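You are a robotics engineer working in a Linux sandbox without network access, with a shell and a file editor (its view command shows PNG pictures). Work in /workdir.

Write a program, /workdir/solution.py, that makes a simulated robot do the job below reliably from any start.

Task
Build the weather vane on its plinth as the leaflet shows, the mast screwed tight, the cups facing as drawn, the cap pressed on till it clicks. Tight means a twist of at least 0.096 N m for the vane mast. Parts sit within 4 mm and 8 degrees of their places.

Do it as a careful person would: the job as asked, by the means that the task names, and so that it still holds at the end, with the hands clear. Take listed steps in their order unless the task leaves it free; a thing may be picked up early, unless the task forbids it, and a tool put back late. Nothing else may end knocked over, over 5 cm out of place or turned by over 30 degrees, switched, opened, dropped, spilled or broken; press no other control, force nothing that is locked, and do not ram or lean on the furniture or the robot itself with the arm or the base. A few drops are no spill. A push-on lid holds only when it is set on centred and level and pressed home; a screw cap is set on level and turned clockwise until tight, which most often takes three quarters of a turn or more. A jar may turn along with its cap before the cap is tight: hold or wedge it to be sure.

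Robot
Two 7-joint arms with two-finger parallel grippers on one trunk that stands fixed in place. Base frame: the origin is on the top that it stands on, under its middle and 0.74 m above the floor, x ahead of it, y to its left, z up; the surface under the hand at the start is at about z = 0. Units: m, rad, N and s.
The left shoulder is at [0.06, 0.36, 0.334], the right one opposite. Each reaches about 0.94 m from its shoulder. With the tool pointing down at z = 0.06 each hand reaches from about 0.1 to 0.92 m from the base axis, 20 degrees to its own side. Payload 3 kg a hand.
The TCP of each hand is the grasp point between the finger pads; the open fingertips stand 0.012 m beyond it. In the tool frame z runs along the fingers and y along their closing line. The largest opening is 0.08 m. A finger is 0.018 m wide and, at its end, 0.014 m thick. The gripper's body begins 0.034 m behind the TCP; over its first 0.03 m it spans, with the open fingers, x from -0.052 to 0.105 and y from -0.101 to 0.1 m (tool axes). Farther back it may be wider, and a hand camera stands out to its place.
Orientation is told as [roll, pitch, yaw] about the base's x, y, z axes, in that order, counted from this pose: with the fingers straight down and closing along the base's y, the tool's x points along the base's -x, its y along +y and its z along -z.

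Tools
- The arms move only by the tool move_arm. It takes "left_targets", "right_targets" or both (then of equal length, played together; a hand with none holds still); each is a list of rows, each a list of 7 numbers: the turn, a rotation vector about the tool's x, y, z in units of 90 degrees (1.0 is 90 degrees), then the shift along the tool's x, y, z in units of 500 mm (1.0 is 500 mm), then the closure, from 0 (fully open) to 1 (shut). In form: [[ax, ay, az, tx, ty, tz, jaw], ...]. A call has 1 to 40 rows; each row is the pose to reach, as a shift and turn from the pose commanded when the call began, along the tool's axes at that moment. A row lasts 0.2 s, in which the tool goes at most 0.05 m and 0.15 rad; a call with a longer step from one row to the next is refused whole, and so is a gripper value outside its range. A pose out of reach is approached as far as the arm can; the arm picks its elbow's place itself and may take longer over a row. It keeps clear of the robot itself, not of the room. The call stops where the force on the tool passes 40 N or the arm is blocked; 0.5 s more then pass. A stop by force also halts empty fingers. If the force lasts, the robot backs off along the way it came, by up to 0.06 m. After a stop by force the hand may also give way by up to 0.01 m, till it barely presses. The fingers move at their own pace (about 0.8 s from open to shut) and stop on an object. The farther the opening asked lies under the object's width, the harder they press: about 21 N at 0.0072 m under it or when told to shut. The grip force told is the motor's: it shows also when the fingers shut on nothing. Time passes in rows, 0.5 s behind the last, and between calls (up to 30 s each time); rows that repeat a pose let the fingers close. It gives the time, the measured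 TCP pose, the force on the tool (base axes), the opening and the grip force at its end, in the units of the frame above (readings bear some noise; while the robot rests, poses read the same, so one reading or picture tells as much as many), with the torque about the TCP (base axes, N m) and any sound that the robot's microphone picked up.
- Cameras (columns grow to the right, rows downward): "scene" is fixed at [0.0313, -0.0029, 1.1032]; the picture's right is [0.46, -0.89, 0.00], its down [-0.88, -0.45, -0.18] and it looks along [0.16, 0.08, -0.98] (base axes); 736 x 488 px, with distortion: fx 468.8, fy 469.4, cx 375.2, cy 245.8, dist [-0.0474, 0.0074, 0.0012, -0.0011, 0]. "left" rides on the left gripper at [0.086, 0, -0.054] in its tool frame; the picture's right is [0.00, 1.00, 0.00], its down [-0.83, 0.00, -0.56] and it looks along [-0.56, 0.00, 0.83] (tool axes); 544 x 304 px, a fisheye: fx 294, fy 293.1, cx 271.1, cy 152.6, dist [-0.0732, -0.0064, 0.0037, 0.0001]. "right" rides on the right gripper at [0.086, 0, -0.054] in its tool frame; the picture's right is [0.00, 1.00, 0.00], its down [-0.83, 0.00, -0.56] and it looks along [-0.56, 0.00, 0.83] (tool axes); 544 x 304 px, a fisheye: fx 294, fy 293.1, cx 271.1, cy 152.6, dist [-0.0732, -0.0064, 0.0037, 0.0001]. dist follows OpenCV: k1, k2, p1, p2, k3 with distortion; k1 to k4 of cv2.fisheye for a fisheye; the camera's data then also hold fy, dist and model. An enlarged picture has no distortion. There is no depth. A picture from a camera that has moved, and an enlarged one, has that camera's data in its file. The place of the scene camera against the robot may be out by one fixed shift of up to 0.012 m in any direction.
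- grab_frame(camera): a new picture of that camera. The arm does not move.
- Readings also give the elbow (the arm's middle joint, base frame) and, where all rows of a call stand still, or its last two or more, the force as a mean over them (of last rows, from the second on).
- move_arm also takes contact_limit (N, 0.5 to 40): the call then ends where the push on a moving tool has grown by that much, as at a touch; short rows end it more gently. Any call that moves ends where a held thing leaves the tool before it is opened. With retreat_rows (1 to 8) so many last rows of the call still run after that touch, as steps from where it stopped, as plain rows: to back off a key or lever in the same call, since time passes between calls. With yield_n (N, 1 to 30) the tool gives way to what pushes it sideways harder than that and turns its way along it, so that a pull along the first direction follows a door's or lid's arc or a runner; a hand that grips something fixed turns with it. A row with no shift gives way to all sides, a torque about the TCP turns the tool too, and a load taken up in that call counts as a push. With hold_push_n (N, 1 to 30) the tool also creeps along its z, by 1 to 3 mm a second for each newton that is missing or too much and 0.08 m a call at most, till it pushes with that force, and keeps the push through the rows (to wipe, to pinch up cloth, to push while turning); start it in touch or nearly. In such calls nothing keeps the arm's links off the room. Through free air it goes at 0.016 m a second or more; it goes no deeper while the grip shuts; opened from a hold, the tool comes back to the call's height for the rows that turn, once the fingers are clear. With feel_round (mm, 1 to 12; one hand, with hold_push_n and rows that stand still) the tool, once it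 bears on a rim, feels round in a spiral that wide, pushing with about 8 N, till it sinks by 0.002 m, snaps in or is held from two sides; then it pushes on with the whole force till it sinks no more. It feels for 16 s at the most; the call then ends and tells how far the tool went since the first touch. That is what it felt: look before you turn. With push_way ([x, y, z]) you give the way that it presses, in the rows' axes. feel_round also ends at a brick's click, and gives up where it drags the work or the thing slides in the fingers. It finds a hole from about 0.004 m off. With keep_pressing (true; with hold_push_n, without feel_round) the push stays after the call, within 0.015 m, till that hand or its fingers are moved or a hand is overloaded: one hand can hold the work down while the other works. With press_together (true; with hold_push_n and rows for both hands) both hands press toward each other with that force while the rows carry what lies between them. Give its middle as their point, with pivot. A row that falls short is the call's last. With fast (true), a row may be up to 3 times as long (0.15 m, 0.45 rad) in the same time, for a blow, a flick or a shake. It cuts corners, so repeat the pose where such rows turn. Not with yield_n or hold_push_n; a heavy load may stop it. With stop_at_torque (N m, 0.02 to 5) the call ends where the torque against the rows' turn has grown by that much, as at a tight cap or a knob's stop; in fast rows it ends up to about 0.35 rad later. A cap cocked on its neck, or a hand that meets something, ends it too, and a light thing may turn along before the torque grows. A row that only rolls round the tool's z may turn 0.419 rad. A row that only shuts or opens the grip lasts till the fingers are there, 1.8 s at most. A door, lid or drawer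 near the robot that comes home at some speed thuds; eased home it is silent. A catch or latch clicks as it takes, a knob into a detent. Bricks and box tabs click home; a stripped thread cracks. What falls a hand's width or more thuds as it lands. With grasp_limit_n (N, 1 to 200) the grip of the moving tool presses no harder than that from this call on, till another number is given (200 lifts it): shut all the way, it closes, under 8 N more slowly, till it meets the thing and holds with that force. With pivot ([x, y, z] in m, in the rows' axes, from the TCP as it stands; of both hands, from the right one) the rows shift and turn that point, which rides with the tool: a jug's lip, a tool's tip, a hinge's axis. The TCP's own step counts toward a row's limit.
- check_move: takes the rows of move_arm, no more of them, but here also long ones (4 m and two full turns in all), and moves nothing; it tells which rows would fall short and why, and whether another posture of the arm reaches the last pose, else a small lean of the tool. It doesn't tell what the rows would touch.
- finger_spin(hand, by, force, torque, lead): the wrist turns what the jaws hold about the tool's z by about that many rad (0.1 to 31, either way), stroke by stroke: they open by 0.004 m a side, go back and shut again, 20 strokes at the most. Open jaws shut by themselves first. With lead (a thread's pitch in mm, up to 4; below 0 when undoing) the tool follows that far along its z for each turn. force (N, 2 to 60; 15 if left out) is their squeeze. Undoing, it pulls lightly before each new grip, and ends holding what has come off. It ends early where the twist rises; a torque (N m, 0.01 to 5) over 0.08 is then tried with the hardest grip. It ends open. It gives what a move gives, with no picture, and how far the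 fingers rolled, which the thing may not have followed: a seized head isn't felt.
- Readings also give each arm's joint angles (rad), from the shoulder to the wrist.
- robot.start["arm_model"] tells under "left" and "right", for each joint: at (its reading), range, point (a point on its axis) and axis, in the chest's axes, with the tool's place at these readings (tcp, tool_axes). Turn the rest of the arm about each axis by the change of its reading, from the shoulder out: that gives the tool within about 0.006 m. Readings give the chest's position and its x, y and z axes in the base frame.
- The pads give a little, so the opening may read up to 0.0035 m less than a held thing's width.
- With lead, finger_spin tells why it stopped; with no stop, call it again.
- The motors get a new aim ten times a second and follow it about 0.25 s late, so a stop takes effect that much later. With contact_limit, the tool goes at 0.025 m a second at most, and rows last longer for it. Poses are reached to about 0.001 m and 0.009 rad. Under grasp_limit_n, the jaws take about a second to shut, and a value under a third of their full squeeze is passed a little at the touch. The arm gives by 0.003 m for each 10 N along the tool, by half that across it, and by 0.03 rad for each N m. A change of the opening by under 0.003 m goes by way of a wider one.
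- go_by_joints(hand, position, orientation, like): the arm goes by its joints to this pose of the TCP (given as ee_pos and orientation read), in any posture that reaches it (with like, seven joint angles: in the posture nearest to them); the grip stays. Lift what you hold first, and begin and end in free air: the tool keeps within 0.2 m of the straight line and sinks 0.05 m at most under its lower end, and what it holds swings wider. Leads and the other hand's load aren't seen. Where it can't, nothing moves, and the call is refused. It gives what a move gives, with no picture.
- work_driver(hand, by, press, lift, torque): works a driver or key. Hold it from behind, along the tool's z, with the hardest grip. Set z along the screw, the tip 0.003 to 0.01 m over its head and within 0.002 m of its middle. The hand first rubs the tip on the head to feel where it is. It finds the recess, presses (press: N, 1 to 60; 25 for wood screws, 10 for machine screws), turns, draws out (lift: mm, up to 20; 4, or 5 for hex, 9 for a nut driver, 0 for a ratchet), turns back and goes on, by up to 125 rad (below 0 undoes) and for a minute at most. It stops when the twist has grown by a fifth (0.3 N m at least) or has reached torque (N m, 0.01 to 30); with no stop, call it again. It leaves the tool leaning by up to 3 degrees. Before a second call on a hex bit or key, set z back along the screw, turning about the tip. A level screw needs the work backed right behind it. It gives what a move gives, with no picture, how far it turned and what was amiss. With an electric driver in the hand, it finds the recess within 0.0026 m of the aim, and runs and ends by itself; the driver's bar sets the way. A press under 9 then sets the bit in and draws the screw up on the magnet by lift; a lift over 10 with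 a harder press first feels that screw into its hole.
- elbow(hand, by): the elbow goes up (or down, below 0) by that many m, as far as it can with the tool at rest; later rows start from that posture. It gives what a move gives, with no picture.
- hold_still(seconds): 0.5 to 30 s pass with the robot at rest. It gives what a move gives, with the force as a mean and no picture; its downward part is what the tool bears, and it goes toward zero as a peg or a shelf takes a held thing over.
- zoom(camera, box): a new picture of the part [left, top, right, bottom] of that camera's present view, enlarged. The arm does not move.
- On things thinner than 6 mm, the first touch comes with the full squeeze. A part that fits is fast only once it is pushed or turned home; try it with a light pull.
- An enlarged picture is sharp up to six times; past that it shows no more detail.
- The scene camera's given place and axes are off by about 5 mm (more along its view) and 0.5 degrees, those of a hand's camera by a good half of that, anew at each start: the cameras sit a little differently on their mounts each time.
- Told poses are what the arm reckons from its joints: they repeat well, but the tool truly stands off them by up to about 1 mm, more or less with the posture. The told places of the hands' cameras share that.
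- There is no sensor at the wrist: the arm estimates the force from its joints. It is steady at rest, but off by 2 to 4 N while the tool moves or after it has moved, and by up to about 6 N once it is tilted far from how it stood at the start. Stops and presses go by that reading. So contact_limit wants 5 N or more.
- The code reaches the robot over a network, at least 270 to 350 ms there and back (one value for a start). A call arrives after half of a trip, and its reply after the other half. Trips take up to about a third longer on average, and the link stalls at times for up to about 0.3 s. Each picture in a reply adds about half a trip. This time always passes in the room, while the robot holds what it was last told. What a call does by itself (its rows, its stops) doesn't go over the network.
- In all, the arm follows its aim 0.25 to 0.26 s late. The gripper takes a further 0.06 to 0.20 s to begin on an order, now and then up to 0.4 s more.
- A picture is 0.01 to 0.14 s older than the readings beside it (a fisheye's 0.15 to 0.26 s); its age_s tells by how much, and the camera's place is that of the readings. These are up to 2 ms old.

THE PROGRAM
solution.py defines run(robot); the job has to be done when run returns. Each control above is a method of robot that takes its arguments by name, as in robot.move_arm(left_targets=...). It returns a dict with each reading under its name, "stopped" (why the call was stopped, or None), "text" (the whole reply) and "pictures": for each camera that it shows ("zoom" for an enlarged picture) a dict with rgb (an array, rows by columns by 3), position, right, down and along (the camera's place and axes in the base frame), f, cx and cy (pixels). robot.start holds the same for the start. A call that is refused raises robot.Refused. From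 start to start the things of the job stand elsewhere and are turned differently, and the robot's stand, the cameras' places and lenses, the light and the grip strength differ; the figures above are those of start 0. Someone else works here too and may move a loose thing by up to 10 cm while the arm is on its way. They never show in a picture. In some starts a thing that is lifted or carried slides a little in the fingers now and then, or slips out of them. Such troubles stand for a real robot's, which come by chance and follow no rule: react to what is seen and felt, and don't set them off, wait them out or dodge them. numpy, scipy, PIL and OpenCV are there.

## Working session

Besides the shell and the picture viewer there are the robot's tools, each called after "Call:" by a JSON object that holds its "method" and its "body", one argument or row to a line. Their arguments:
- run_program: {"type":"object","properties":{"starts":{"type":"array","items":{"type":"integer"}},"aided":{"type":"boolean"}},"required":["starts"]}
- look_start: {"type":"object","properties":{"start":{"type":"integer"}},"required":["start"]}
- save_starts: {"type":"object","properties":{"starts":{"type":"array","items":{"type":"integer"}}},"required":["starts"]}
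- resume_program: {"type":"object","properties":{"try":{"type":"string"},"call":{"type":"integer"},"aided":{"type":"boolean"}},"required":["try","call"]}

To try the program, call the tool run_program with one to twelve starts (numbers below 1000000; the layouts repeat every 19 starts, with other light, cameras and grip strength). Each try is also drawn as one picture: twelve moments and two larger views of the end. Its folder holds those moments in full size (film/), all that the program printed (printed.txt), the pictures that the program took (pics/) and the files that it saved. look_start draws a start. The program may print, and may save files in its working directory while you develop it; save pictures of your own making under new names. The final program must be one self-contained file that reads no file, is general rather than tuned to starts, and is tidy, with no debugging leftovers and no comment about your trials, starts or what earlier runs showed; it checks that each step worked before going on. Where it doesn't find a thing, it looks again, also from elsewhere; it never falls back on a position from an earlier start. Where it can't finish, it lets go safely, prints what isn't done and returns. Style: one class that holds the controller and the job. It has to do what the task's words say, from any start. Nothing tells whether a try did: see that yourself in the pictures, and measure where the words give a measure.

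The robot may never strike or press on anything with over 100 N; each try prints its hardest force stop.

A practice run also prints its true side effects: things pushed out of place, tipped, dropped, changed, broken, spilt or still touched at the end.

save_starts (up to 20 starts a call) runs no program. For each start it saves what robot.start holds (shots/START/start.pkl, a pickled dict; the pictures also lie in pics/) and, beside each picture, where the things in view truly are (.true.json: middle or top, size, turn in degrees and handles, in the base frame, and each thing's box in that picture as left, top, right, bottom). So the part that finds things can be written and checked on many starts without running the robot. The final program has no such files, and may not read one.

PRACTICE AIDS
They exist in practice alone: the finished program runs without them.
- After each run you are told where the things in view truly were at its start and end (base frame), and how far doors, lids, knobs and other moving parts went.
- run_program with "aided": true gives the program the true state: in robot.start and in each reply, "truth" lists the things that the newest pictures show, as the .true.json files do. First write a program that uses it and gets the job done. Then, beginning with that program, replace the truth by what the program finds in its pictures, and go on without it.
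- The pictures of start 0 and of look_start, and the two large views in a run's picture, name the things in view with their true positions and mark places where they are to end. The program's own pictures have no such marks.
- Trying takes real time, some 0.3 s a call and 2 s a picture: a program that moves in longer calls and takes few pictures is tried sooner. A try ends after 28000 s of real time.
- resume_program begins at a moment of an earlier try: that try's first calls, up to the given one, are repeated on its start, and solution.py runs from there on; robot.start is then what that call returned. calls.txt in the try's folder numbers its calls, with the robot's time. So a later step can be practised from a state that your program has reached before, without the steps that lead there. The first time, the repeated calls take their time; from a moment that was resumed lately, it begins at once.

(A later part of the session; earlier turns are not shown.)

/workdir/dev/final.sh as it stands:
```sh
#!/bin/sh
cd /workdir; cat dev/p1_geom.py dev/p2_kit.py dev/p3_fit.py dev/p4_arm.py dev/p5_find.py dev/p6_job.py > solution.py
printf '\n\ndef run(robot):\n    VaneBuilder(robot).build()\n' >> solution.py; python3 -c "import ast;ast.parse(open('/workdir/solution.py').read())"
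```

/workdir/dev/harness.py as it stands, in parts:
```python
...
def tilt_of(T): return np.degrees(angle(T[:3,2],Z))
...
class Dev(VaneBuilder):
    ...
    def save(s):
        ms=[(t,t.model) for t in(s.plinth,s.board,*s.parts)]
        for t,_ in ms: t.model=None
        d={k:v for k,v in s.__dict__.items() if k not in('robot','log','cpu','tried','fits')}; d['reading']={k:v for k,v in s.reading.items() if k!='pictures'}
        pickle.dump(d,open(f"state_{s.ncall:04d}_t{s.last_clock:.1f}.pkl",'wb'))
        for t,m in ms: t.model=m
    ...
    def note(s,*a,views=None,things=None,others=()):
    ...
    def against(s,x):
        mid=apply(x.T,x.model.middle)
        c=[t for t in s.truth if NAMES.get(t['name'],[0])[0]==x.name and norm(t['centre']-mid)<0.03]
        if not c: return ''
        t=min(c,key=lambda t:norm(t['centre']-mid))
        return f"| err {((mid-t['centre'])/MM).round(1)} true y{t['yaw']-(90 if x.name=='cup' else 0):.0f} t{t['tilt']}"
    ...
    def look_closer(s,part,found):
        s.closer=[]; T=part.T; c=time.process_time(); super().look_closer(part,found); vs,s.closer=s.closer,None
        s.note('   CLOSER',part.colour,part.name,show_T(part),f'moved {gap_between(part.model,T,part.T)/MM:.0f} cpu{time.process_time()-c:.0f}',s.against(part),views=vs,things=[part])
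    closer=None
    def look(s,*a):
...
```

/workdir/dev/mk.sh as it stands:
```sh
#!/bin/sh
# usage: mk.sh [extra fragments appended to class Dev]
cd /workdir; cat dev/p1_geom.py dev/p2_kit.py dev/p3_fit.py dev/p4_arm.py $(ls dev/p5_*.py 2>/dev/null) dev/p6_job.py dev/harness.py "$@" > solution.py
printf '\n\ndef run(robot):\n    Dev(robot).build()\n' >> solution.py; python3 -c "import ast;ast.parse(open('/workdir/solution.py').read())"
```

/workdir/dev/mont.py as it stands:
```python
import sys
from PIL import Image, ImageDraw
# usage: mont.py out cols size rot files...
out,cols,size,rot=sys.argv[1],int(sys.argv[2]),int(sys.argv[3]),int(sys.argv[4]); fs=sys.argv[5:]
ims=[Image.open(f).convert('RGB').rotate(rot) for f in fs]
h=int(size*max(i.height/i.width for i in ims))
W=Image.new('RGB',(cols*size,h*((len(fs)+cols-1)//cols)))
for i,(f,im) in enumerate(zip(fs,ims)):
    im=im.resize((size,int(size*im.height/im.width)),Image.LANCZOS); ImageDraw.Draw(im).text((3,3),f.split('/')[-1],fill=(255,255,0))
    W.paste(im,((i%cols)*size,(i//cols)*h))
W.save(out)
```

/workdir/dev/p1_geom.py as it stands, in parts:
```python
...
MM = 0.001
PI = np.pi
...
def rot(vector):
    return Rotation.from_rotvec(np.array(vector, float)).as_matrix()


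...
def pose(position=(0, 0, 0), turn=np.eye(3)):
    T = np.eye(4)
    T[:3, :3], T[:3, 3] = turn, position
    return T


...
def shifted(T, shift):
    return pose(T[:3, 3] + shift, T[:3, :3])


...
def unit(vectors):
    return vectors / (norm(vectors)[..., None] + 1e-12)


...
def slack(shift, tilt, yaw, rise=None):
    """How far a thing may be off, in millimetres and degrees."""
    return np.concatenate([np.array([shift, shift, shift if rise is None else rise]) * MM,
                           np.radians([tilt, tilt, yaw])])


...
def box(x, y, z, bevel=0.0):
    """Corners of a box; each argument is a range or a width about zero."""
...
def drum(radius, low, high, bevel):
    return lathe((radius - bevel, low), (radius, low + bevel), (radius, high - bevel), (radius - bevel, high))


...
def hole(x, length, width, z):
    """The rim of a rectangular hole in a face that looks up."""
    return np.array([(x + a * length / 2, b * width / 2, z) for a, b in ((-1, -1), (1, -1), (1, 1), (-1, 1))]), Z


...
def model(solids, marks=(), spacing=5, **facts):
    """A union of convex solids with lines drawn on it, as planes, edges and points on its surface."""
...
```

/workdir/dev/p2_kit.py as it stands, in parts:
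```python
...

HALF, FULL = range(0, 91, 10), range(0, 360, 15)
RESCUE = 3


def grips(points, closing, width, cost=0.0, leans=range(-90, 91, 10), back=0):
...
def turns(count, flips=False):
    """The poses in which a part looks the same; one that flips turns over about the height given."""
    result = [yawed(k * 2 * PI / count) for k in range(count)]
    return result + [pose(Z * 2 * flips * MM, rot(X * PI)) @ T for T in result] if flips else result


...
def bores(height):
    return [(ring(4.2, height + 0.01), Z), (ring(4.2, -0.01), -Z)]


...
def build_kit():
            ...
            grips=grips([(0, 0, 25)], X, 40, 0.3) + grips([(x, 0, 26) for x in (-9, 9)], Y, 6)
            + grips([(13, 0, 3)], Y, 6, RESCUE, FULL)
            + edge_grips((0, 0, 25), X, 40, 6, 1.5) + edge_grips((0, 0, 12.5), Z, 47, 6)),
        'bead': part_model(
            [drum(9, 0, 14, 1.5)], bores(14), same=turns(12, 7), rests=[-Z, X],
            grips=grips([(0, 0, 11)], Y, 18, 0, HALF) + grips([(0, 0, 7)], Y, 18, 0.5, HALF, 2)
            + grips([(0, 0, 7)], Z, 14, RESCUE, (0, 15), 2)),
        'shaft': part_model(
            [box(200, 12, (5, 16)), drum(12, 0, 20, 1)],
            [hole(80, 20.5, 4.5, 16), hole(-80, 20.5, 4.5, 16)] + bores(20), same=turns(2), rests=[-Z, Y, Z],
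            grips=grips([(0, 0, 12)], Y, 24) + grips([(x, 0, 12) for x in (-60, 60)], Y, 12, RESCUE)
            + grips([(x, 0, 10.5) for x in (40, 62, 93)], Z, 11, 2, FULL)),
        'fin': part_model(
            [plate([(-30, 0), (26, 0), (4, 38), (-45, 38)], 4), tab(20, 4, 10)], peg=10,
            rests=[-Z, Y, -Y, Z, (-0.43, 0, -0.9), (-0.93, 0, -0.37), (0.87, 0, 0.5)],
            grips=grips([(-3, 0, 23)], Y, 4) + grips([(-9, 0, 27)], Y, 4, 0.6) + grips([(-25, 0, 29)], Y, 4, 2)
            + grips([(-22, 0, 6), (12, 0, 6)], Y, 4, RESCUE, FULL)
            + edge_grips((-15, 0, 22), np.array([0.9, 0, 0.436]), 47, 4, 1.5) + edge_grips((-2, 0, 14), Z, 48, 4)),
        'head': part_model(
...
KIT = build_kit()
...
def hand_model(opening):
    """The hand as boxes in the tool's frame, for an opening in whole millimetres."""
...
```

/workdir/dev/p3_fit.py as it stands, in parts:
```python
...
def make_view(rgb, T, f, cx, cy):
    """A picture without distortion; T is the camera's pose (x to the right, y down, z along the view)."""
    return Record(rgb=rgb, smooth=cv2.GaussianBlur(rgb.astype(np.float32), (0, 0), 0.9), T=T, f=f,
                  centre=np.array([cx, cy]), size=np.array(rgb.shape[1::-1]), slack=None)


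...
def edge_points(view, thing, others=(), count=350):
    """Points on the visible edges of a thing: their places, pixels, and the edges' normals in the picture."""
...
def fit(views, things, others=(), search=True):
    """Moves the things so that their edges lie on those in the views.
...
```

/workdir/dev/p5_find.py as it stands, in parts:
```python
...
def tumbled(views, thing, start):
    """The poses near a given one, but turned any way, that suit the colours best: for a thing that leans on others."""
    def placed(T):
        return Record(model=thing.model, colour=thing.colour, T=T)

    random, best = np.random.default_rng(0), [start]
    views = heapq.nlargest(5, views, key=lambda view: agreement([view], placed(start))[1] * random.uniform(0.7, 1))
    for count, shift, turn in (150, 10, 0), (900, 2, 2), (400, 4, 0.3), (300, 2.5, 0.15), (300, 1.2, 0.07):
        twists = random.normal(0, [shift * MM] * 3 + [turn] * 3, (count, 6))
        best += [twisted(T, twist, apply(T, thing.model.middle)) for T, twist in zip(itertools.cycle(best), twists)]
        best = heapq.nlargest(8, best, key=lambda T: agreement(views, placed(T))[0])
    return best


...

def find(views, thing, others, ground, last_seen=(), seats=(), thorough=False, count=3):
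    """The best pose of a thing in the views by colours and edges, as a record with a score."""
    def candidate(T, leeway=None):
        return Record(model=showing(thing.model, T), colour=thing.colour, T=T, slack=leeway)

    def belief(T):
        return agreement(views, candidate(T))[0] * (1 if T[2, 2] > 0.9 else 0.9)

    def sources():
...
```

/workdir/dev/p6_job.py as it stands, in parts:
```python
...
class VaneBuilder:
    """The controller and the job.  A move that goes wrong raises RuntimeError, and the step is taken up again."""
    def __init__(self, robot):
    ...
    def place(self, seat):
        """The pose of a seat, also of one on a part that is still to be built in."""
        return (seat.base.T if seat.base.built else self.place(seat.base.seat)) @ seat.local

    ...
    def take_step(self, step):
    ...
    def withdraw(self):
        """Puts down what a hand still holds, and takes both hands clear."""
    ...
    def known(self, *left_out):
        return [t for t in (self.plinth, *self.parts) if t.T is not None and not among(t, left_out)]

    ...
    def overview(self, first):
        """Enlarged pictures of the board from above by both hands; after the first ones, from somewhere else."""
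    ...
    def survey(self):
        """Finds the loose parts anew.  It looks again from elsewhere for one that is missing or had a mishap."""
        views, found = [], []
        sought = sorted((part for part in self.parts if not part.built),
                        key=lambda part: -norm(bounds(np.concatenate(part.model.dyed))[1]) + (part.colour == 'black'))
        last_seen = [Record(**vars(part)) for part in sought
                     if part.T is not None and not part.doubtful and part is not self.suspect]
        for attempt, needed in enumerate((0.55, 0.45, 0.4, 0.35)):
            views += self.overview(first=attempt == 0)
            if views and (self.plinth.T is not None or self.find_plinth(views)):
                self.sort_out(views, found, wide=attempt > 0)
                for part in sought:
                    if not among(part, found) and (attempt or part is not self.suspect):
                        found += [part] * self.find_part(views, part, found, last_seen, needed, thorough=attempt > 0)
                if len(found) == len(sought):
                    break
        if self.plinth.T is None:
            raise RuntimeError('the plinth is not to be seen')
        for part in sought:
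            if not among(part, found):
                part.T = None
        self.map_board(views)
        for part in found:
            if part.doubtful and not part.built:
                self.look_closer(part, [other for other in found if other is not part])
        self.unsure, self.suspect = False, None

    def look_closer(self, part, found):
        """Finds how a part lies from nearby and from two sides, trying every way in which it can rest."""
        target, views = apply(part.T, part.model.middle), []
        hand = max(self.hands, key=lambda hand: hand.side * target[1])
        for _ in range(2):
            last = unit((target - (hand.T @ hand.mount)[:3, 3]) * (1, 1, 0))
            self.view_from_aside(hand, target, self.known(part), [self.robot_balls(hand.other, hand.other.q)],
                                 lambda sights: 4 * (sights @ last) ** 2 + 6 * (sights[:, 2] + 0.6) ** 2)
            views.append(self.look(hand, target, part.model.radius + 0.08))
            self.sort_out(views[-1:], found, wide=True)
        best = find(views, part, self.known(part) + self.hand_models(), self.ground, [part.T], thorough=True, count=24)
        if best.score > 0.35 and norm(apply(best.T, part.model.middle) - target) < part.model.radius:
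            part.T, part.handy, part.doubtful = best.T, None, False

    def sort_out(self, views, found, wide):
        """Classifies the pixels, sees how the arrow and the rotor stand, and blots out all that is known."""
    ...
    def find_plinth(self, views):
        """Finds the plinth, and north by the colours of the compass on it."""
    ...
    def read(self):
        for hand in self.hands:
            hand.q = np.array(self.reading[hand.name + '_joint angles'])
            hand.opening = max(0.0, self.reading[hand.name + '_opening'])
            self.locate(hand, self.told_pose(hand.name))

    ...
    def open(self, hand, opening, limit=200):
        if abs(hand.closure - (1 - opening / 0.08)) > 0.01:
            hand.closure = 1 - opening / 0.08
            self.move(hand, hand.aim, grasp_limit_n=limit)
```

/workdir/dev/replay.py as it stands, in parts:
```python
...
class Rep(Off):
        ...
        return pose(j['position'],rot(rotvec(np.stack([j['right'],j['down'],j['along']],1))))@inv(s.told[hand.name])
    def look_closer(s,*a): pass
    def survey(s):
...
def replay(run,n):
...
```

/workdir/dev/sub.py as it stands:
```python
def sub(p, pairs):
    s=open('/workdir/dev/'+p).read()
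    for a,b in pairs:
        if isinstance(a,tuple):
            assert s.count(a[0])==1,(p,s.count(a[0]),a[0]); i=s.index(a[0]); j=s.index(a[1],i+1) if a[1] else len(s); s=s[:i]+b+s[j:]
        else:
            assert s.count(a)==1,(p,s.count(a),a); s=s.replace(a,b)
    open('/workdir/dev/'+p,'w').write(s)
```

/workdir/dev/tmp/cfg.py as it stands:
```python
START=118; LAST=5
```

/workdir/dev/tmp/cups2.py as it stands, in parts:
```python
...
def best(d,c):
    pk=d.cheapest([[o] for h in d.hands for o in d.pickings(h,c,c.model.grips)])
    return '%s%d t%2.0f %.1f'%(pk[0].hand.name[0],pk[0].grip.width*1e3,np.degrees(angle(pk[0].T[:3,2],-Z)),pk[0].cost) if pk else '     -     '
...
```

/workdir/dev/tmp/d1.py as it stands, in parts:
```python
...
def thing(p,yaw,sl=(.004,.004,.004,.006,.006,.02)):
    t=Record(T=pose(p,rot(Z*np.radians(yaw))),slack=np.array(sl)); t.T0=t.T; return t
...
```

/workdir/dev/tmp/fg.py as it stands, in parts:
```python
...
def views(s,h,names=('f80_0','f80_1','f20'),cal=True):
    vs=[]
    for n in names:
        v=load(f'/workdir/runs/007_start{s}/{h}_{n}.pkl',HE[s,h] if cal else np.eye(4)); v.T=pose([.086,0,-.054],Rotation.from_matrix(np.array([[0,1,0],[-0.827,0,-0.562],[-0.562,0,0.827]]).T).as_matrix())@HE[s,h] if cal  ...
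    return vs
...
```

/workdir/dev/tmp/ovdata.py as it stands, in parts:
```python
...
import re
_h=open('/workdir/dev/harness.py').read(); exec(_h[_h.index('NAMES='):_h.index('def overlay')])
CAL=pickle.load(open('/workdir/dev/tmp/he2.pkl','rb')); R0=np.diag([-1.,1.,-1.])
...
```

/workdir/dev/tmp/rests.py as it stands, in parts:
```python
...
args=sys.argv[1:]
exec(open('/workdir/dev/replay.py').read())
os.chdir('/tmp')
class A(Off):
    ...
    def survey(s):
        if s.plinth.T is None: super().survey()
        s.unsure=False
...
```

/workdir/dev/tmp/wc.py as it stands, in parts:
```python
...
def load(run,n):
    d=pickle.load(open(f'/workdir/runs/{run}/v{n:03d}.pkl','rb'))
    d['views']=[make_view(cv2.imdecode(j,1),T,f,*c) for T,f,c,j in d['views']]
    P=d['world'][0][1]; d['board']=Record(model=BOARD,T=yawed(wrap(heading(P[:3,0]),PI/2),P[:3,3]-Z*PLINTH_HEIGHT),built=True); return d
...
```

```bash
cd /workdir; cat /tmp/c.txt; grep -v "^ *[0-9.]* *[0-9]* \(move\|go_b\)" runs/031_start118/log.txt | sed -E 's/ +/ /g' | cut -c1-170 | head -110
```

```text
spacer [-0. -0. -1.] S10d8 (7s) | S0d8 (3s)
spacer [1. 0. 0.] cup:b15 b15 S90d32 (23s) | cup:b15 S70d12 (7s)
cap [-0. -0. -1.] S30 (9s) | S20 (10s)
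cap [1. 0. 0.] FAIL (10s) | FAIL (9s)
cap [0. 0. 1.] FAIL (4s) | FAIL (3s)
fin [-0. -0. -1.] S0 (2s) | S20 (2s)
fin [0. 1. 0.] b0 b0 b0 b0 b0 b0 b43 FAIL (152s) | b0 b0 b0 b50 S10 (69s)
fin [-0. -1. -0.] b0 b20 S59 (38s) | S59 (1s)
fin [0. 0. 1.] FAIL (55s) | b15 b15 b30 b30 b15 b0 b45 FAIL (57s)
fin [-0.4  0.  -0.9] S10 (1s) | S0 (1s)
fin [-0.9  0.  -0.4] b40 S20 (4s) | b6 S10 (3s)
fin [0.9 0.  0.5] b80 S0 (6s) | b15 b30 b15 b30 b30 b30 b45 FAIL (54s)
head [-0. -0. -1.] b0 S20 (5s) | S20 (2s)
head [0. 1. 0.] b20 b35 S0 (12s) | FAIL (2s)
head [-0. -1. -0.] b0 b0 b35 S20 (27s) | b40 b0 b35 S20 (24s)
head [-1. -0. -0.] b45 S50 (3s) | b20 S60 (4s)
head [0.5 0.  0.9] b42 b12 b3 b3 b3 b27 b3 FAIL (46s) | b18 b3 b42 b33 b33 b48 b48 FAIL (51s)
head [ 0.3  0.  -1. ] b0 S20 (3s) | S10 (2s)
cup [-0. -0. -1.] S36 (2s) | S30 (2s)
cup [1. 0. 0.] FAIL (11s) | b30 S30 (16s)
cup [-1. -0. -0.] b15 S48 (3s) | b15 S48 (4s)
cup [-0.2  0.9 -0.4] cap:b10 FAIL (9s) | b57 S10 (4s)
cup [-0.2 -0.9 -0.4] cap:b10 FAIL (7s) | S20 (1s)
cup [-0.2  0.   1. ] cap:b10 FAIL (97s) | cap:b10 FAIL (7s)
 664.0 cal left True [-2.7 0.1 -2.1] [ 0.06 0.12 -0.06]
 664.0 cal right True [-4.5 -3.4 1. ] [ 0.38 -0.26 -0.3 ]
 775.1 #001 survey 24 free 1159
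 775.1 S brown plinth [303.8 -4.5 36.7] y-0.5 t0.0 
 775.1 S MISSING white bead
 775.1 S wood shaft [433.8 257. 30.8] y-92.5 t90.0 | err [-3.2 -0. 0.8] true y-92 t90
 775.1 S blue fin [358.6 315.4 42.8] y-90.1 t0.1 | err [-1.4 0.4 -1.2] true y-90 t0
 775.1 S red head [358.4 173.8 40. ] y-89.8 t0.1 | err [-1.6 0.8 -1. ] true y-90 t0
 775.1 S black spacer [469.1 4.9 39.8] y0.1 t0.0 | err [-0.9 -0.1 -0.2] true y-90 t0
 775.1 S wood cross [ 404.8 -294.9 30.7] y45.1 t0.1 | err [-0.2 0.1 0.7] true y-45 t0
 775.1 S white cup [ 313.3 -374. 34.5] y-10.5 t69.0 | err [0.3 1. 1.5] true y-36 t69
 775.1 S white cup [415.9 -69.2 47.8] y-24.4 t0.1 | err [-0.1 -0.2 0.8] true y-26 t0
 775.1 S white cup [ 383.1 -148.5 45.6] y131.4 t0.4 | err [-1.9 -0.5 -1.4] true y-228 t0
 775.1 S red cup [ 255.9 -263.4 46.8] y-29.6 t0.3 | err [-0.1 -0.4 -0.2] true y-29 t0
 775.1 S MISSING black cap
 775.1 built ['mast', 'tile', 'tile', 'tile', 'tile']
 775.1 == advance tile call 36 load [None, None] unsure
 840.2 #002 survey 24 free 1174
 840.2 S brown plinth [303.8 -4.5 36.7] y-0.5 t0.0 
 840.2 S MISSING white bead
 840.2 S wood shaft [433.8 257. 30.5] y-92.4 t90.0 | err [-3.2 -0. 0.5] true y-92 t90
 840.2 S blue fin [358.4 315.4 42.8] y-90.1 t0.3 | err [-1.6 0.4 -1.2] true y-90 t0
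 840.2 S red head [358.2 173.4 39.9] y-89.9 t0.2 | err [-1.8 0.4 -1.1] true y-90 t0
 840.2 S black spacer [468.7 5.3 39.8] y0.1 t0.0 | err [-1.3 0.3 -0.2] true y-90 t0
 840.2 S wood cross [ 404.3 -294.9 30.4] y45.1 t0.1 | err [-0.7 0.1 0.4] true y-45 t0
 840.2 S white cup [ 312.6 -373.6 35.2] y-10.3 t69.0 | err [-0.4 1.4 2.2] true y-36 t69
 840.2 S white cup [415.4 -69.1 48.3] y-25.5 t0.3 | err [-0.6 -0.1 1.3] true y-26 t0
 840.2 S white cup [ 383. -148.2 45.5] y131.7 t0.4 | err [-2. -0.2 -1.5] true y-228 t0
 840.2 S red cup [ 255.3 -263.2 46.8] y-29.5 t0.5 | err [-0.7 -0.2 -0.2] true y-29 t0
 840.2 S black cap [300.4 357.2 27.9] y-0.1 t0.0 | err [-1.6 1.2 -0.1] true y-104 t0
 862.2 #003 CLOSER black cap [301.5 356.1 27.9] y0.0 t0.0 moved 2 cpu7 | err [-0.5 0.1 -0.1] true y-104 t0
 862.2 == advance tile call 72 load [None, None] 
 862.2 == advance bead call 72 load [None, None] unsure
 926.3 #004 survey 24 free 1165
 926.3 S brown plinth [303.8 -4.5 36.7] y-0.5 t0.0 
 926.3 S MISSING white bead
 926.3 S wood shaft [433.5 257.2 30.5] y-92.5 t90.0 | err [-3.5 0.2 0.5] true y-92 t90
 926.3 S blue fin [358.2 315.5 42.7] y-90.1 t0.4 | err [-1.8 0.5 -1.3] true y-90 t0
 926.3 S red head [358. 173.5 39.9] y-89.8 t0.3 | err [-2. 0.5 -1.1] true y-90 t0
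 926.3 S black spacer [468.9 5.2 39.7] y0.2 t0.0 | err [-1.1 0.2 -0.3] true y-90 t0
 926.3 S wood cross [ 404.6 -294.8 30.1] y45.1 t0.2 | err [-0.4 0.2 0.1] true y-45 t0
 926.3 S white cup [ 312.5 -373.3 36. ] y-10.3 t69.1 | err [-0.5 1.7 3. ] true y-36 t69
 926.3 S white cup [415.5 -69.1 48.6] y-25.7 t0.5 | err [-0.5 -0.1 1.6] true y-26 t0
 926.3 S white cup [ 384.3 -146.8 45.7] y132.6 t0.4 | err [-0.7 1.2 -1.3] true y-228 t0
 926.3 S red cup [ 255.4 -263.1 46.7] y-29.6 t0.7 | err [-0.6 -0.1 -0.3] true y-29 t0
 926.3 S black cap [300.9 357. 27.9] y-0.1 t0.1 | err [-1.1 1. -0.1] true y-104 t0
 926.3 == advance bead call 104 load [None, None] 
 926.3 !! CRASH Traceback (most recent call last):
 File "solution.py", line 1913, in advance
 try: return super().advance(step)
 ~~~~~~~~~~~~~~~^^^^^^
 File "solution.py", line 932, in advance
 self.pick(self.next_pick(waiting))
 ~~~~~~~~~~~~~~^^^^^^^^^
 File "solution.py", line 947, in next_pick
 part.handy = self.will_be_handy(part, part.T)
 ~~~~~~~~~~~~~~~~~~^^^^^^^^^^^^^^
 File "solution.py", line 1272, in will_be_handy
 turn = next(k for k, step in enumerate(self.steps) if among(part, step))
StopIteration
```

```bash
cd /workdir && pkill -f rests.py; cat > dev/tmp/fresh.py <<'EOF'
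    # ---- begin afresh in the middle of a try (practice only)
    def resume(s,robot):
        class P:
            def __getattr__(p,k): return getattr(robot,k)
        p=P(); p.start=pickle.load(open(f'/workdir/shots/{START}/start.pkl','rb'))
        VaneBuilder.__init__(s,p); s.reading=robot.start; s.read()
        for h in s.hands: h.aim=h.T; h.closure=round(1-h.opening/0.08,2)
        s.step_name='mast'; vs=s.overview(True); s.find_plinth(vs)
        for q in s.parts:
            if BUILT(q): q.T=s.place(q.seat); q.built=True
        s.survey(); s.note('built',[q.name for q in s.parts if q.built])
        for q in s.parts: q.handy=True
    def build(s):
        for k in STEPS: s.take_step(s.steps[k])
        s.withdraw()
EOF
printf 'START=118; STEPS=[3]; BUILT=lambda q: q.name in("mast","tile","bead")\n' > dev/tmp/cfg.py; sh dev/mk.sh dev/tmp/fresh.py dev/tmp/cfg.py
```

```text
(no output)
```

Call:
{"method": "resume_program", "body": {
  "try": "029_start118",
  "call": 277,
  "aided": true
}}

```text
start 118: the program ran to its end; ended at 912 s after 110 calls; force stops 0; side effects: none; picture: runs/032_start118/film.png
truly, at the start (base frame, m): north tile middle [0.245, 0.265, 0.044], turned 0.0 degrees; east tile middle [0.245, 0.165, 0.044], turned 0.0 degrees; south tile middle [0.245, 0.315, 0.044], turned 0.0 degrees; west tile middle [0.245, 0.215, 0.044], turned 0.0 degrees; bearing bead middle [0.47, 0.07, 0.026], turned -90.0 degrees; arrow shaft middle [0.455, 0.255, 0.029], turned -90.0 degrees; arrow head middle [0.36, 0.173, 0.041], turned -90.0 degrees; tail fin middle [0.36, 0.315, 0.044], turned -90.0 degrees; spacer tube middle [0.47, 0.005, 0.04], turned -90.0 degrees; rotor cross middle [0.405, -0.295, 0.03],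 turned -45.0 degrees; wind cup middle [0.256, -0.263, 0.047], turned 61.0 degrees; wind cup middle [0.416, -0.069, 0.047], turned 64.0 degrees; wind cup middle [0.385, -0.148, 0.047], turned -138.0 degrees; wind cup middle [0.263, -0.334, 0.033], turned -7.0 degrees; vane mast middle [0.47, -0.14, 0.115], turned -90.0 degrees; spindle cap middle [0.47, -0.065, 0.028], turned -90.0 degrees
truly, at the end (base frame, m): north tile middle [0.358, -0.006, 0.056], turned -90.0 degrees; east tile middle [0.305, -0.058, 0.056], turned 0.0 degrees; south tile middle [0.252, -0.005, 0.056], turned -91.0 degrees; west tile middle [0.305, 0.048, 0.056], turned -1.0 degrees; bearing bead middle [0.305, -0.005, 0.136], turned -153.0 degrees; arrow shaft middle [0.305, -0.005, 0.153], turned -90.0 degrees; arrow head middle [0.36, 0.173, 0.041], turned -90.0 degrees; tail fin middle [0.311, 0.286, 0.041], turned -117.0 degrees; spacer tube middle [0.47, 0.005, 0.04], turned -90.0 degrees; rotor cross middle [0.405, -0.295, 0.03], turned -45.0 degrees; wind cup middle [0.256, -0.263, 0.047], turned 61.0 degrees; wind cup middle [0.416, -0.069, 0.047], turned 64.0 degrees; wind cup middle [0.385, -0.148, 0.047], turned -138.0 degrees; wind cup middle [0.313, -0.375, 0.033], turned 54.0 degrees; vane mast middle [0.305, -0.005, 0.14], turned -57.0 degrees; spindle cap middle [0.302, 0.356, 0.028], turned -104.0 degrees
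```

```bash
cd /workdir; grep -v "^ *[0-9.]* *[0-9]* \(move\|go_b\)\|   S " $(ls -d runs/03*_start118 | tail -1)/log.txt | sed -E 's/ +/ /g' | cut -c1-170 | head -90
```

```text
 664.0 cal left True [-2.8 0.1 -2.1] [ 0.06 0.13 -0.06]
 664.0 cal right True [-4.5 -3.4 1. ] [ 0.38 -0.24 -0.27]
 743.8 #001 survey 18 free 1166
 764.2 #002 CLOSER wood shaft [434.5 256.5 30.3] y-92.4 t90.0 moved 1 cpu12 | err [-2.5 -0.5 0.3] true y-92 t90
 780.9 #003 CLOSER black cap [300.5 356. 28.4] y0.5 t0.0 moved 1 cpu5 | err [-1.5 -0. 0.4] true y-104 t0
 780.9 built ['mast', 'tile', 'tile', 'tile', 'tile', 'bead']
 780.9 == advance shaft call 44 load [None, None] 
 780.9 option blue fin right to None w4 tilt10 cost0.9 drop0 at [358. 308. 55.]
 799.8 #004 M fin rest m0.90 [361. 316.7 44. ] y-90.4 t0.6 d3.3/1 | err [ 1. 1.7 -0. ] true y-90 t0
 806.2 == advance shaft call 51 load [None, 'fin'] 
 806.2 #005 M fin held m1.00W [360.6 313.9 90.3] y-90.1 t2.2 d5.0/2 | err [ 0.6 -0.1 1.3] true y-90 t2
 806.2 option blue fin right to board w4 tilt12 cost0.8 drop0 at [304. 272. 59.]
 808.9 #006 M fin held m1.00 [306.2 275.9 88.8] y-116.9 t0.1 d0.1/0 | err [ 0.2 -0.1 0.8] true y-117 t0
 818.5 #007 M fin rest m0.77WW [305.3 273.8 43.5] y-116.8 t14.6 d2.1/15 | err [ -5.7 -12.2 2.5] true y-117 t26
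 818.5 == advance shaft call 60 load [None, None] 
 818.5 option wood shaft left to None w11 tilt15 cost2.8 drop0 at [437. 297. 34.]
 830.4 #008 M shaft rest m0.61 [433.8 256.9 30.6] y-92.5 t90.0 d0.8/0 | err [-3.2 -0.1 0.6] true y-92 t90
 837.0 == advance shaft call 68 load ['shaft', None] 
 837.0 #009 M shaft held m0.77 [432.6 257.3 80.8] y-91.8 t90.7 d1.1/1 | err [-2.4 0.3 0.8] true y-93 t90
 837.0 option wood shaft left to board w10 tilt14 cost0.2 drop0 at [443. 326. 34.]
 842.8 #010 M shaft held m0.79 [406.3 344.3 75.6] y153.6 t90.3 d0.1/0 | err [-0.7 0.3 0.6] true y153 t90
 853.2 #011 M shaft rest m0.69 [406.8 344.5 31. ] y153.1 t90.0 d0.4/0 | err [-1.2 -0.5 1. ] true y152 t90
 853.2 == advance shaft call 78 load [None, None] 
 853.2 option wood shaft left to None w11 tilt15 cost2.2 drop0 at [443. 326. 34.]
 857.3 #012 M shaft rest m0.67 [406.6 344.5 31.2] y153.1 t90.0 d0.3/0 | err [-1.4 -0.5 1.2] true y152 t90
 864.2 == advance shaft call 84 load ['shaft', None] 
 864.2 #013 M shaft held m0.81 [406.6 343.2 81.5] y153.8 t90.8 d1.1/1 | err [-0.4 0.2 0.5] true y153 t90
 864.2 option wood shaft left to mast w10 tilt90 cost2.8 drop0 at [301. 36. 152.]
 875.9 watcher right dist 0.27 way 120 down 44
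 875.9 #014 M shaft held m0.68 [304.5 -2.9 269.4] y-88.3 t0.8 d2.2/2 off [ -0.8 0.4 118.7] | err [-0.5 1.1 -1.6] true y-90 t179
 875.9 M shaft held m0.71 [304.5 -2.9 269.4] y-88.3 t0.8 d2.2/2 | err [-0.5 1.1 -1.6] true y-90 t179
 875.9 M mast fix m0.85W [303.9 -3.6 138.2] y-0.5 t0.1 d1.4/0 | err [-1.1 1.4 -1.8] true y-57 t0
 880.9 #015 M shaft held m0.74 [302. -3. 250.] y-92.2 t0.2 d1.7/2 off [-0.9 -1.2 98.7] | err [-2. 1. -1.] true y-92 t179
 880.9 M shaft held m0.75W [302. -3. 250.] y-92.2 t0.2 d1.7/2 | err [-2. 1. -1.] true y-92 t179
 880.9 M mast fix m0.84 [302.9 -3.8 138.7] y-0.5 t0.2 d1.1/0 | err [-2.1 1.2 -1.3] true y-57 t0
 884.8 #016 M shaft held m0.64 [302. -4. 240.9] y-89.8 t0.1 d0.1/1 off [ 0.2 -1. 88.9] | err [-3. 1. -1.1] true y-90 t179
 884.8 M shaft held m0.64 [302. -4. 240.9] y-89.8 t0.1 d0.1/1 | err [-3. 1. -1.1] true y-90 t179
 884.8 M mast fix m0.96 [302.8 -3.7 139.5] y-0.5 t0.1 d0.8/0 | err [-2.2 1.3 -0.5] true y-57 t0
 892.8 #017 M shaft held m0.75 [303.3 -3.9 150.4] y-89.5 t1.1 d1.0/1 off [-0.2 0.2 -2.1] | err [-1.7 1.1 -1.6] true y-90 t179
 892.8 M shaft held m0.81 [303.3 -3.9 150.4] y-89.5 t1.1 d1.0/1 | err [-1.7 1.1 -1.6] true y-90 t179
 892.8 M mast fix m0.82 [303.3 -4.1 140. ] y-0.5 t0.1 d0.8/0 | err [-1.7 0.9 0. ] true y-57 t0
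 897.6 #018 M shaft seat m0.81 [303.5 -4.5 151.5] y-90.3 t0.6 d1.1/1 off [ 0.3 0.4 -1.1] | err [-1.5 0.5 -1.5] true y-90 t180
 897.6 M shaft seat m0.78 [303.5 -4.5 151.5] y-90.3 t0.6 d1.1/1 | err [-1.5 0.5 -1.5] true y-90 t180
 897.6 M mast fix m0.74 [303.1 -4.2 140.1] y-0.5 t0.1 d0.3/0 | err [-1.9 0.8 0.1] true y-57 t0
 897.6 == advance shaft call 104 load [None, None] 
```

```bash
cd /workdir && grep -n -A32 "^def model" dev/p1_geom.py; grep -n -A6 "^def hole\|^def slack" dev/p*.py; R=runs/032_start118; python3 dev/mont.py /tmp/m.png 1 1300 0 $R/v002.jpg $R/v008.jpg; ls $R | head -50 | tr '\n' ' '
```

```text
147:def model(solids, marks=(), spacing=5, **facts):
148-    """A union of convex solids with lines drawn on it, as planes, edges and points on its surface."""
149-    m = Record(solids=[], planes=[], ends=[], normals=[], sharp=[], points=np.zeros((0, 3)), **facts)
150-    for points in solids:
151-        hull = ConvexHull(points * MM)
152-        m.solids.append(hull.points[hull.vertices])
153-        m.planes.append(np.unique(hull.equations.round(7), axis=0))
154-        m.points = np.concatenate([m.points, surface(hull, spacing * MM)])
155-        faces = hull.equations[:, :3]
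156-        for i, k in itertools.product(range(len(faces)), range(3)):
157-            j = hull.neighbors[i, k]
158-            bend = faces[i] @ faces[j]
159-            if i < j and bend < 0.99999:
160-                m.ends.append(hull.points[np.delete(hull.simplices[i], k)])
161-                m.normals.append((faces[i], faces[j]))
162-                m.sharp.append(bend < 0.85)
163-    for loop, normal in marks:
164-        for a, b in zip(loop, np.roll(loop, -1, 0)) if len(loop) > 2 else [loop]:
165-            m.ends.append(np.array([a, b]) * MM)
166-            m.normals.append((normal, normal))
167-            m.sharp.append(True)
168-    m.ends, m.normals, m.sharp = np.array(m.ends), np.array(m.normals), np.array(m.sharp)
169-    m.corners = np.concatenate(m.solids) if solids else m.ends.reshape(-1, 3)
170-    m.middle = (m.corners.min(0) + m.corners.max(0)) / 2
171-    m.radius = norm(m.corners - m.middle).max()
172-    return m
173-
dev/p1_geom.py:90:def slack(shift, tilt, yaw, rise=None):
dev/p1_geom.py-91-    """How far a thing may be off, in millimetres and degrees."""
dev/p1_geom.py-92-    return np.concatenate([np.array([shift, shift, shift if rise is None else rise]) * MM,
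dev/p1_geom.py-93-                           np.radians([tilt, tilt, yaw])])
dev/p1_geom.py-94-
dev/p1_geom.py-95-
dev/p1_geom.py-96-# ------------------------------------------------------------------------------------------------ solid models
--
dev/p1_geom.py:125:def hole(x, length, width, z):
dev/p1_geom.py-126-    """The rim of a rectangular hole in a face that looks up."""
dev/p1_geom.py-127-    return np.array([(x + a * length / 2, b * width / 2, z) for a, b in ((-1, -1), (1, -1), (1, 1), (-1, 1))]), Z
dev/p1_geom.py-128-
dev/p1_geom.py-129-
dev/p1_geom.py-130-def around(items, count):
dev/p1_geom.py-131-    """Copies of point sets or marks, turned evenly about z."""
calls.txt film film.png log.txt pics printed.txt solution.py state_0044_t780.9.pkl state_0051_t806.2.pkl state_0060_t818.5.pkl state_0068_t837.0.pkl state_0078_t853.2.pkl state_0084_t864.2.pkl state_0104_t897.6.pkl v001.jpg v001.pkl v002.jpg v002.pkl v003.jpg v003.pkl v004.jpg v004.pkl v005.jpg v005.pkl v006.jpg v006.pkl v007.jpg v007.pkl v008.jpg v008.pkl v009.jpg v009.pkl v010.jpg v010.pkl v011.jpg v011.pkl v012.jpg v012.pkl v013.jpg v013.pkl v014.jpg v014.pkl v015.jpg v015.pkl v016.jpg v016.pkl v017.jpg v017.pkl v018.jpg v018.pkl 
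```

View /workdir/runs/032_start118/v002.jpg

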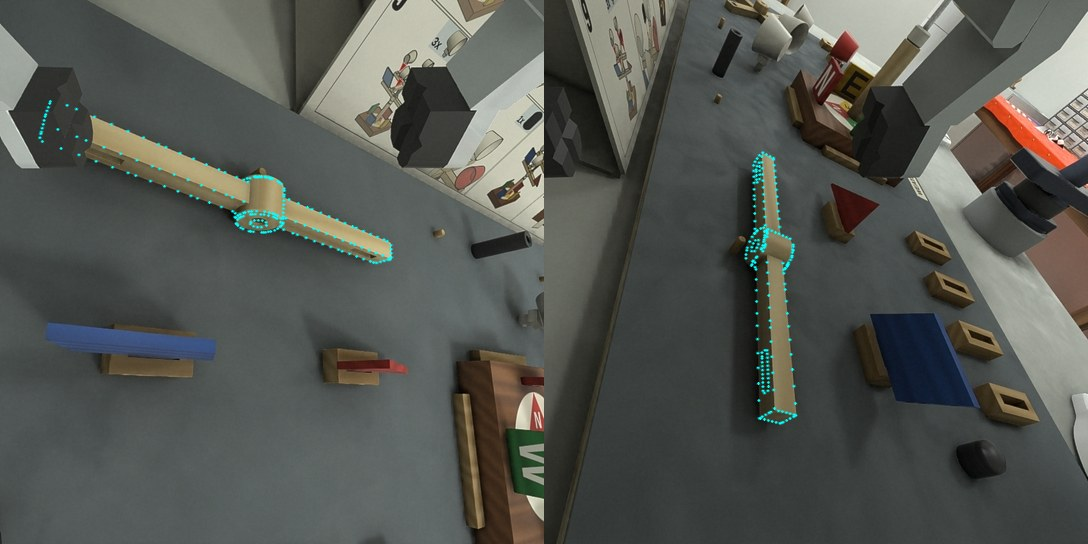

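```bash
cd /workdir && python3 - <<'EOF'
exec(open('/workdir/dev/sub.py').read())
sub('p2_kit.py',[
('''HALF, FULL = range(0, 91, 10), range(0, 360, 15)
RESCUE = 3
''','''HALF, FULL = range(0, 91, 10), range(0, 360, 15)
RESCUE = 3
SLOTS = [hole(x, 20.5, 4.5, 16) for x in (-80, 80)]
'''),
('''            [box(200, 12, (5, 16)), drum(12, 0, 20, 1)],
            [hole(80, 20.5, 4.5, 16), hole(-80, 20.5, 4.5, 16)] + bores(20), same=turns(2), rests=[-Z, Y, Z],
''','''            [box(200, 12, (5, 16)), drum(12, 0, 20, 1)], SLOTS + bores(20), same=turns(2), rests=[-Z, Y, Z],
''')])
sub('p5_find.py',[
('''def find(views, thing''','''def right_way_up(views, T, others):
    """The shaft's pose, turned over if its slots show on the other face.  They alone tell the two faces apart."""
    def evidence(start):
        slots = Record(model=model([], SLOTS), T=start, slack=slack(1, 0.3, 0.3))
        fit(views, [slots], others, search=False)
        return (slots.match - 0.5) * sum(len(edge_points(view, slots, others)[0]) for view in views)

    over = T @ pose(Z * 21 * MM, rot(X * PI))
    return over if evidence(over) > max(0, evidence(T)) else T


def find(views, thing'''),
('''            break
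    return best''','''            break
    if best.score and thing.name == 'shaft':
        best.T = right_way_up(views, best.T, others)
    return best''')])
EOF
cat > dev/tmp/flip.py <<'EOF'
import sys,glob
fs=sys.argv[1:]; sys.argv=['x']
exec(open('/workdir/dev/replay.py').read())
for f in fs:
    d=pickle.load(open(f,'rb')); vs=[make_view(cv2.imdecode(j,1),T,ff,*c) for T,ff,c,j in d['views']]
    others=[Record(model=hand_model(round(o/MM)),T=T) for T,o in d['hands']]
    for n,T in d['things']:
        if n!='shaft': continue
        out=[]
        for S in T,T@pose(Z*21*MM,rot(X*PI)):
            r=Record(model=model([],SLOTS),T=S,slack=slack(1,.3,.3)); fit(vs,[r],others,search=False); out.append('%.2f/%d'%(r.match,sum(len(edge_points(v,r,others)[0]) for v in vs)))
        print(f[-28:],'t%.0f'%tilt_of(T),out,'FLIP' if right_way_up(vs,T,others) is not T else '')
EOF
python3 dev/tmp/flip.py runs/032_start118/v00{1,2,8,9}.pkl runs/032_start118/v01{0,1,2,3}.pkl runs/031_start118/v00{1,2,4}.pkl runs/028_*/v001.pkl runs/01[78]_*/v001.pkl
```

```text
runs/032_start118/v001.pkl t90 ['0.00/0', '0.98/128'] FLIP
runs/032_start118/v002.pkl t90 ['0.79/68', '0.72/83'] 
runs/032_start118/v008.pkl t90 ['0.00/0', '0.00/0'] 
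runs/032_start118/v009.pkl t91 ['0.00/0', '0.00/0'] 
runs/032_start118/v010.pkl t90 ['0.00/0', '0.00/0'] 
runs/032_start118/v011.pkl t90 ['0.00/0', '0.00/0'] 
runs/032_start118/v012.pkl t90 ['0.00/0', '0.00/0'] 
runs/032_start118/v013.pkl t91 ['0.00/0', '0.00/0'] 
runs/031_start118/v001.pkl t90 ['0.00/0', '0.73/129'] FLIP
runs/031_start118/v002.pkl t90 ['0.00/0', '0.98/152'] FLIP
runs/031_start118/v004.pkl t90 ['0.00/0', '0.85/129'] FLIP
runs/028_start110/v001.pkl t0 ['0.91/159', '0.00/0'] 
runs/028_start116/v001.pkl t0 ['1.00/116', '0.00/0'] 
runs/028_start117/v001.pkl t0 ['1.00/146', '0.00/0'] 
runs/028_start118/v001.pkl t0 ['0.92/146', '0.00/0'] 
runs/017_start25/v001.pkl t0 ['1.00/140', '0.00/0'] 
runs/017_start30/v001.pkl t0 ['1.00/159', '0.00/0'] 
runs/017_start31/v001.pkl t0 ['1.00/146', '0.00/0'] 
runs/017_start33/v001.pkl t0 ['0.97/135', '0.00/0'] 
runs/017_start34/v001.pkl t0 ['1.00/158', '0.00/0'] 
runs/017_start35/v001.pkl t0 ['1.00/154', '0.00/0'] 
runs/017_start36/v001.pkl t0 ['1.00/146', '0.00/0'] 
runs/017_start37/v001.pkl t0 ['1.00/157', '0.00/0'] 
runs/018_start22/v001.pkl t0 ['1.00/154', '0.00/0'] 
runs/018_start27/v001.pkl t0 ['0.91/151', '0.00/0'] 
runs/018_start29/v001.pkl t0 ['1.00/147', '0.00/0'] 
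runs/018_start44/v001.pkl t0 ['1.00/145', '0.00/0'] 
```

```bash
cd /workdir && python3 - <<'EOF'
exec(open('/workdir/dev/sub.py').read())
sub('p5_find.py',[
('''    """The shaft's pose, turned over if its slots show on the other face.  They alone tell the two faces apart."""
    def evidence(start):
        slots = Record(model=model([], SLOTS), T=start, slack=slack(1, 0.3, 0.3))
        fit(views, [slots], others, search=False)
        return (slots.match - 0.5) * sum(len(edge_points(view, slots, others)[0]) for view in views)

    over = T @ pose(Z * 21 * MM, rot(X * PI))
    return over if evidence(over) > max(0, evidence(T)) else T
''','''    """The shaft's pose or the same turned over, whichever its slots bear out.  They alone tell its faces apart."""
    def evidence(start):
        total = 0
        for view in views:
            if unit(view.T[:3, 3] - start[:3, 3]) @ start[:3, 2] > 0.35:
                slots = Record(model=model([], SLOTS), T=start, slack=slack(1.5, 0.3, 0.3))
                fit([view], [slots], others)
                total += (slots.match - 0.65) * len(edge_points(view, slots, others)[0])
        return total

    return max(T, T @ pose(Z * 21 * MM, rot(X * PI)), key=evidence)
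'''),
('''    if best.score and thing.name == 'shaft':
        best.T = right_way_up(views, best.T, others)
''','')])
sub('p6_job.py',[
('''                self.look_closer(part, [other for other in found if other is not part])
''','''                views += self.look_closer(part, [other for other in found if other is not part])
            if part.name == 'shaft' and part.T[2, 2] < 0.9:
                part.T = right_way_up(views, part.T, self.known(part))
'''),
('''        """Finds how a part lies from nearby and from two sides, trying every way in which it can rest."""
''','''        """Finds how a part lies from nearby and from two sides, trying every way to rest; returns the views."""
'''),
('''            part.T, part.handy, part.doubtful = best.T, None, False
''','''            part.T, part.handy, part.doubtful = best.T, None, False
        return views
''')])
sub('harness.py',[("part.T)/MM:.0f} cpu{time.process_time()-c:.0f}',s.against(part),views=vs,things=[part])\n","part.T)/MM:.0f} cpu{time.process_time()-c:.0f}',s.against(part),views=vs,things=[part]); return vs\n")])
EOF
sed -i 's/def look_closer(s,\*a): pass/def look_closer(s,*a): return []/' dev/replay.py
cat > dev/tmp/flip.py <<'EOF'
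import sys,glob
fs=sys.argv[1:]; sys.argv=['x']
exec(open('/workdir/dev/replay.py').read())
for f in fs:
    d=pickle.load(open(f,'rb')); vs=[make_view(cv2.imdecode(j,1),T,ff,*c) for T,ff,c,j in d['views']]
    others=[Record(model=KIT[n],T=T) for n,T in d['world'] if n!='shaft']
    for n,T in d['things']:
        if n!='shaft': continue
        out=[]
        Ts=[T,T@pose(Z*21*MM,rot(X*PI))]
        if abs(T[2,2])>.9: Ts.append(T@pose(Z*21*MM,rot(X*PI)))
        for k,S in enumerate(Ts):
            o=[]
            for v in vs:
                c=unit(v.T[:3,3]-S[:3,3])@S[:3,2]
                if k==2: S=shifted(T@pose((-0.035,0,0)),0*Z); c=1   # slots where there are none
                if c>.35:
                    r=Record(model=model([],SLOTS),T=S,slack=slack(1.5,.3,.3)); fit([v],[r],others); n_=len(edge_points(v,r,others)[0])
                    if n_: o.append('%.2f/%d'%(r.match,n_))
            out.append(' '.join(o))
        print(f[-24:],'t%.0f'%tilt_of(T),out,'FLIP' if right_way_up(vs,T,others) is not T else '')
EOF
python3 dev/tmp/flip.py runs/032_start118/v00{1,2}.pkl runs/031_start118/v00{1,2,4}.pkl runs/028_*/v001.pkl runs/018_*/v001.pkl
```

```text
ns/032_start118/v001.pkl t90 ['', ''] 
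ns/032_start118/v002.pkl t90 ['0.85/68', '0.73/84'] 
ns/031_start118/v001.pkl t90 ['', '0.95/22 0.51/61 0.90/21'] FLIP
ns/031_start118/v002.pkl t90 ['', ''] 
ns/031_start118/v004.pkl t90 ['', ''] 
ns/028_start110/v001.pkl t0 ['1.00/25 0.96/71 0.96/25 1.00/38', '', '0.11/25 0.23/71 0.00/16 0.40/48'] 
ns/028_start116/v001.pkl t0 ['1.00/4 1.00/66 0.96/23 1.00/23', '', '0.27/23 0.42/66 0.22/23 0.14/43'] 
ns/028_start117/v001.pkl t0 ['1.00/24 1.00/70 0.99/24 1.00/28', '', '0.03/24 0.27/71 0.21/14 0.12/49'] 
ns/028_start118/v001.pkl t0 ['1.00/25 1.00/71 1.00/25 0.96/25', '', '0.03/25 0.26/71 0.18/11 0.54/50'] 
uns/018_start22/v001.pkl t0 ['0.92/25 1.00/71 0.99/25 1.00/33', '', '0.00/25 0.27/71 0.15/13 0.20/49'] 
uns/018_start27/v001.pkl t0 ['1.00/25 1.00/71 1.00/25 0.90/31', '', '0.02/25 0.29/71 0.12/17 0.19/49'] 
uns/018_start29/v001.pkl t0 ['1.00/25 1.00/72 1.00/24 1.00/25', '', '0.21/25 0.36/71 0.36/12 0.19/49'] 
uns/018_start44/v001.pkl t0 ['1.00/25 1.00/71 1.00/25 0.96/25', '', '0.23/25 0.20/71 0.14/14 0.17/49'] 
```

```bash
cd /workdir && python3 - <<'EOF'
import pickle,cv2,numpy as np
from PIL import Image
d=pickle.load(open('runs/032_start118/v002.pkl','rb'))
ims=[cv2.imdecode(v[3],1)[::-1,::-1] for v in d['views']]
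a=Image.fromarray(ims[0]).crop((60,80,420,300)).resize((1080,660),Image.LANCZOS)
b=Image.fromarray(np.clip(ims[1]*1.8,0,255).astype('uint8')).crop((170,130,290,440)).resize((256,660),Image.LANCZOS)
W=Image.new('RGB',(1336,660)); W.paste(a,(0,0)); W.paste(b,(1080,0)); W.save('/tmp/m.png')
EOF
ls runs/032_start118/film
```

```text
00_658s.png
01_707s.png
02_707s.png
03_745s.png
04_745s.png
05_795s.png
06_795s.png
07_837s.png
08_837s.png
09_882s.png
10_882s.png
11_912s.png
```

View /tmp/m.png

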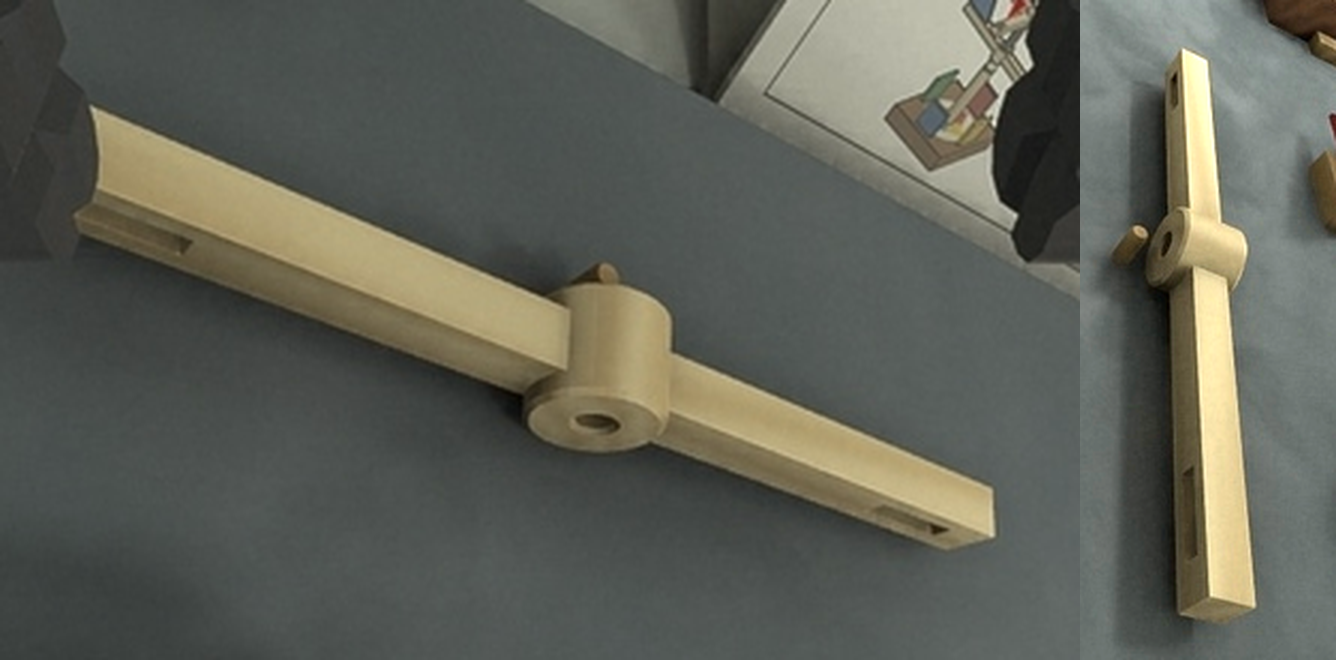

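```bash
cd /workdir && python3 -c "
from PIL import Image
im=Image.open('runs/032_start118/film.png'); print(im.size); im.crop((0,600,640,1000)).crop((120,80,460,300)).resize((1020,660),Image.LANCZOS).save('/tmp/n.png')"
```

```text
(1280, 1000)
```

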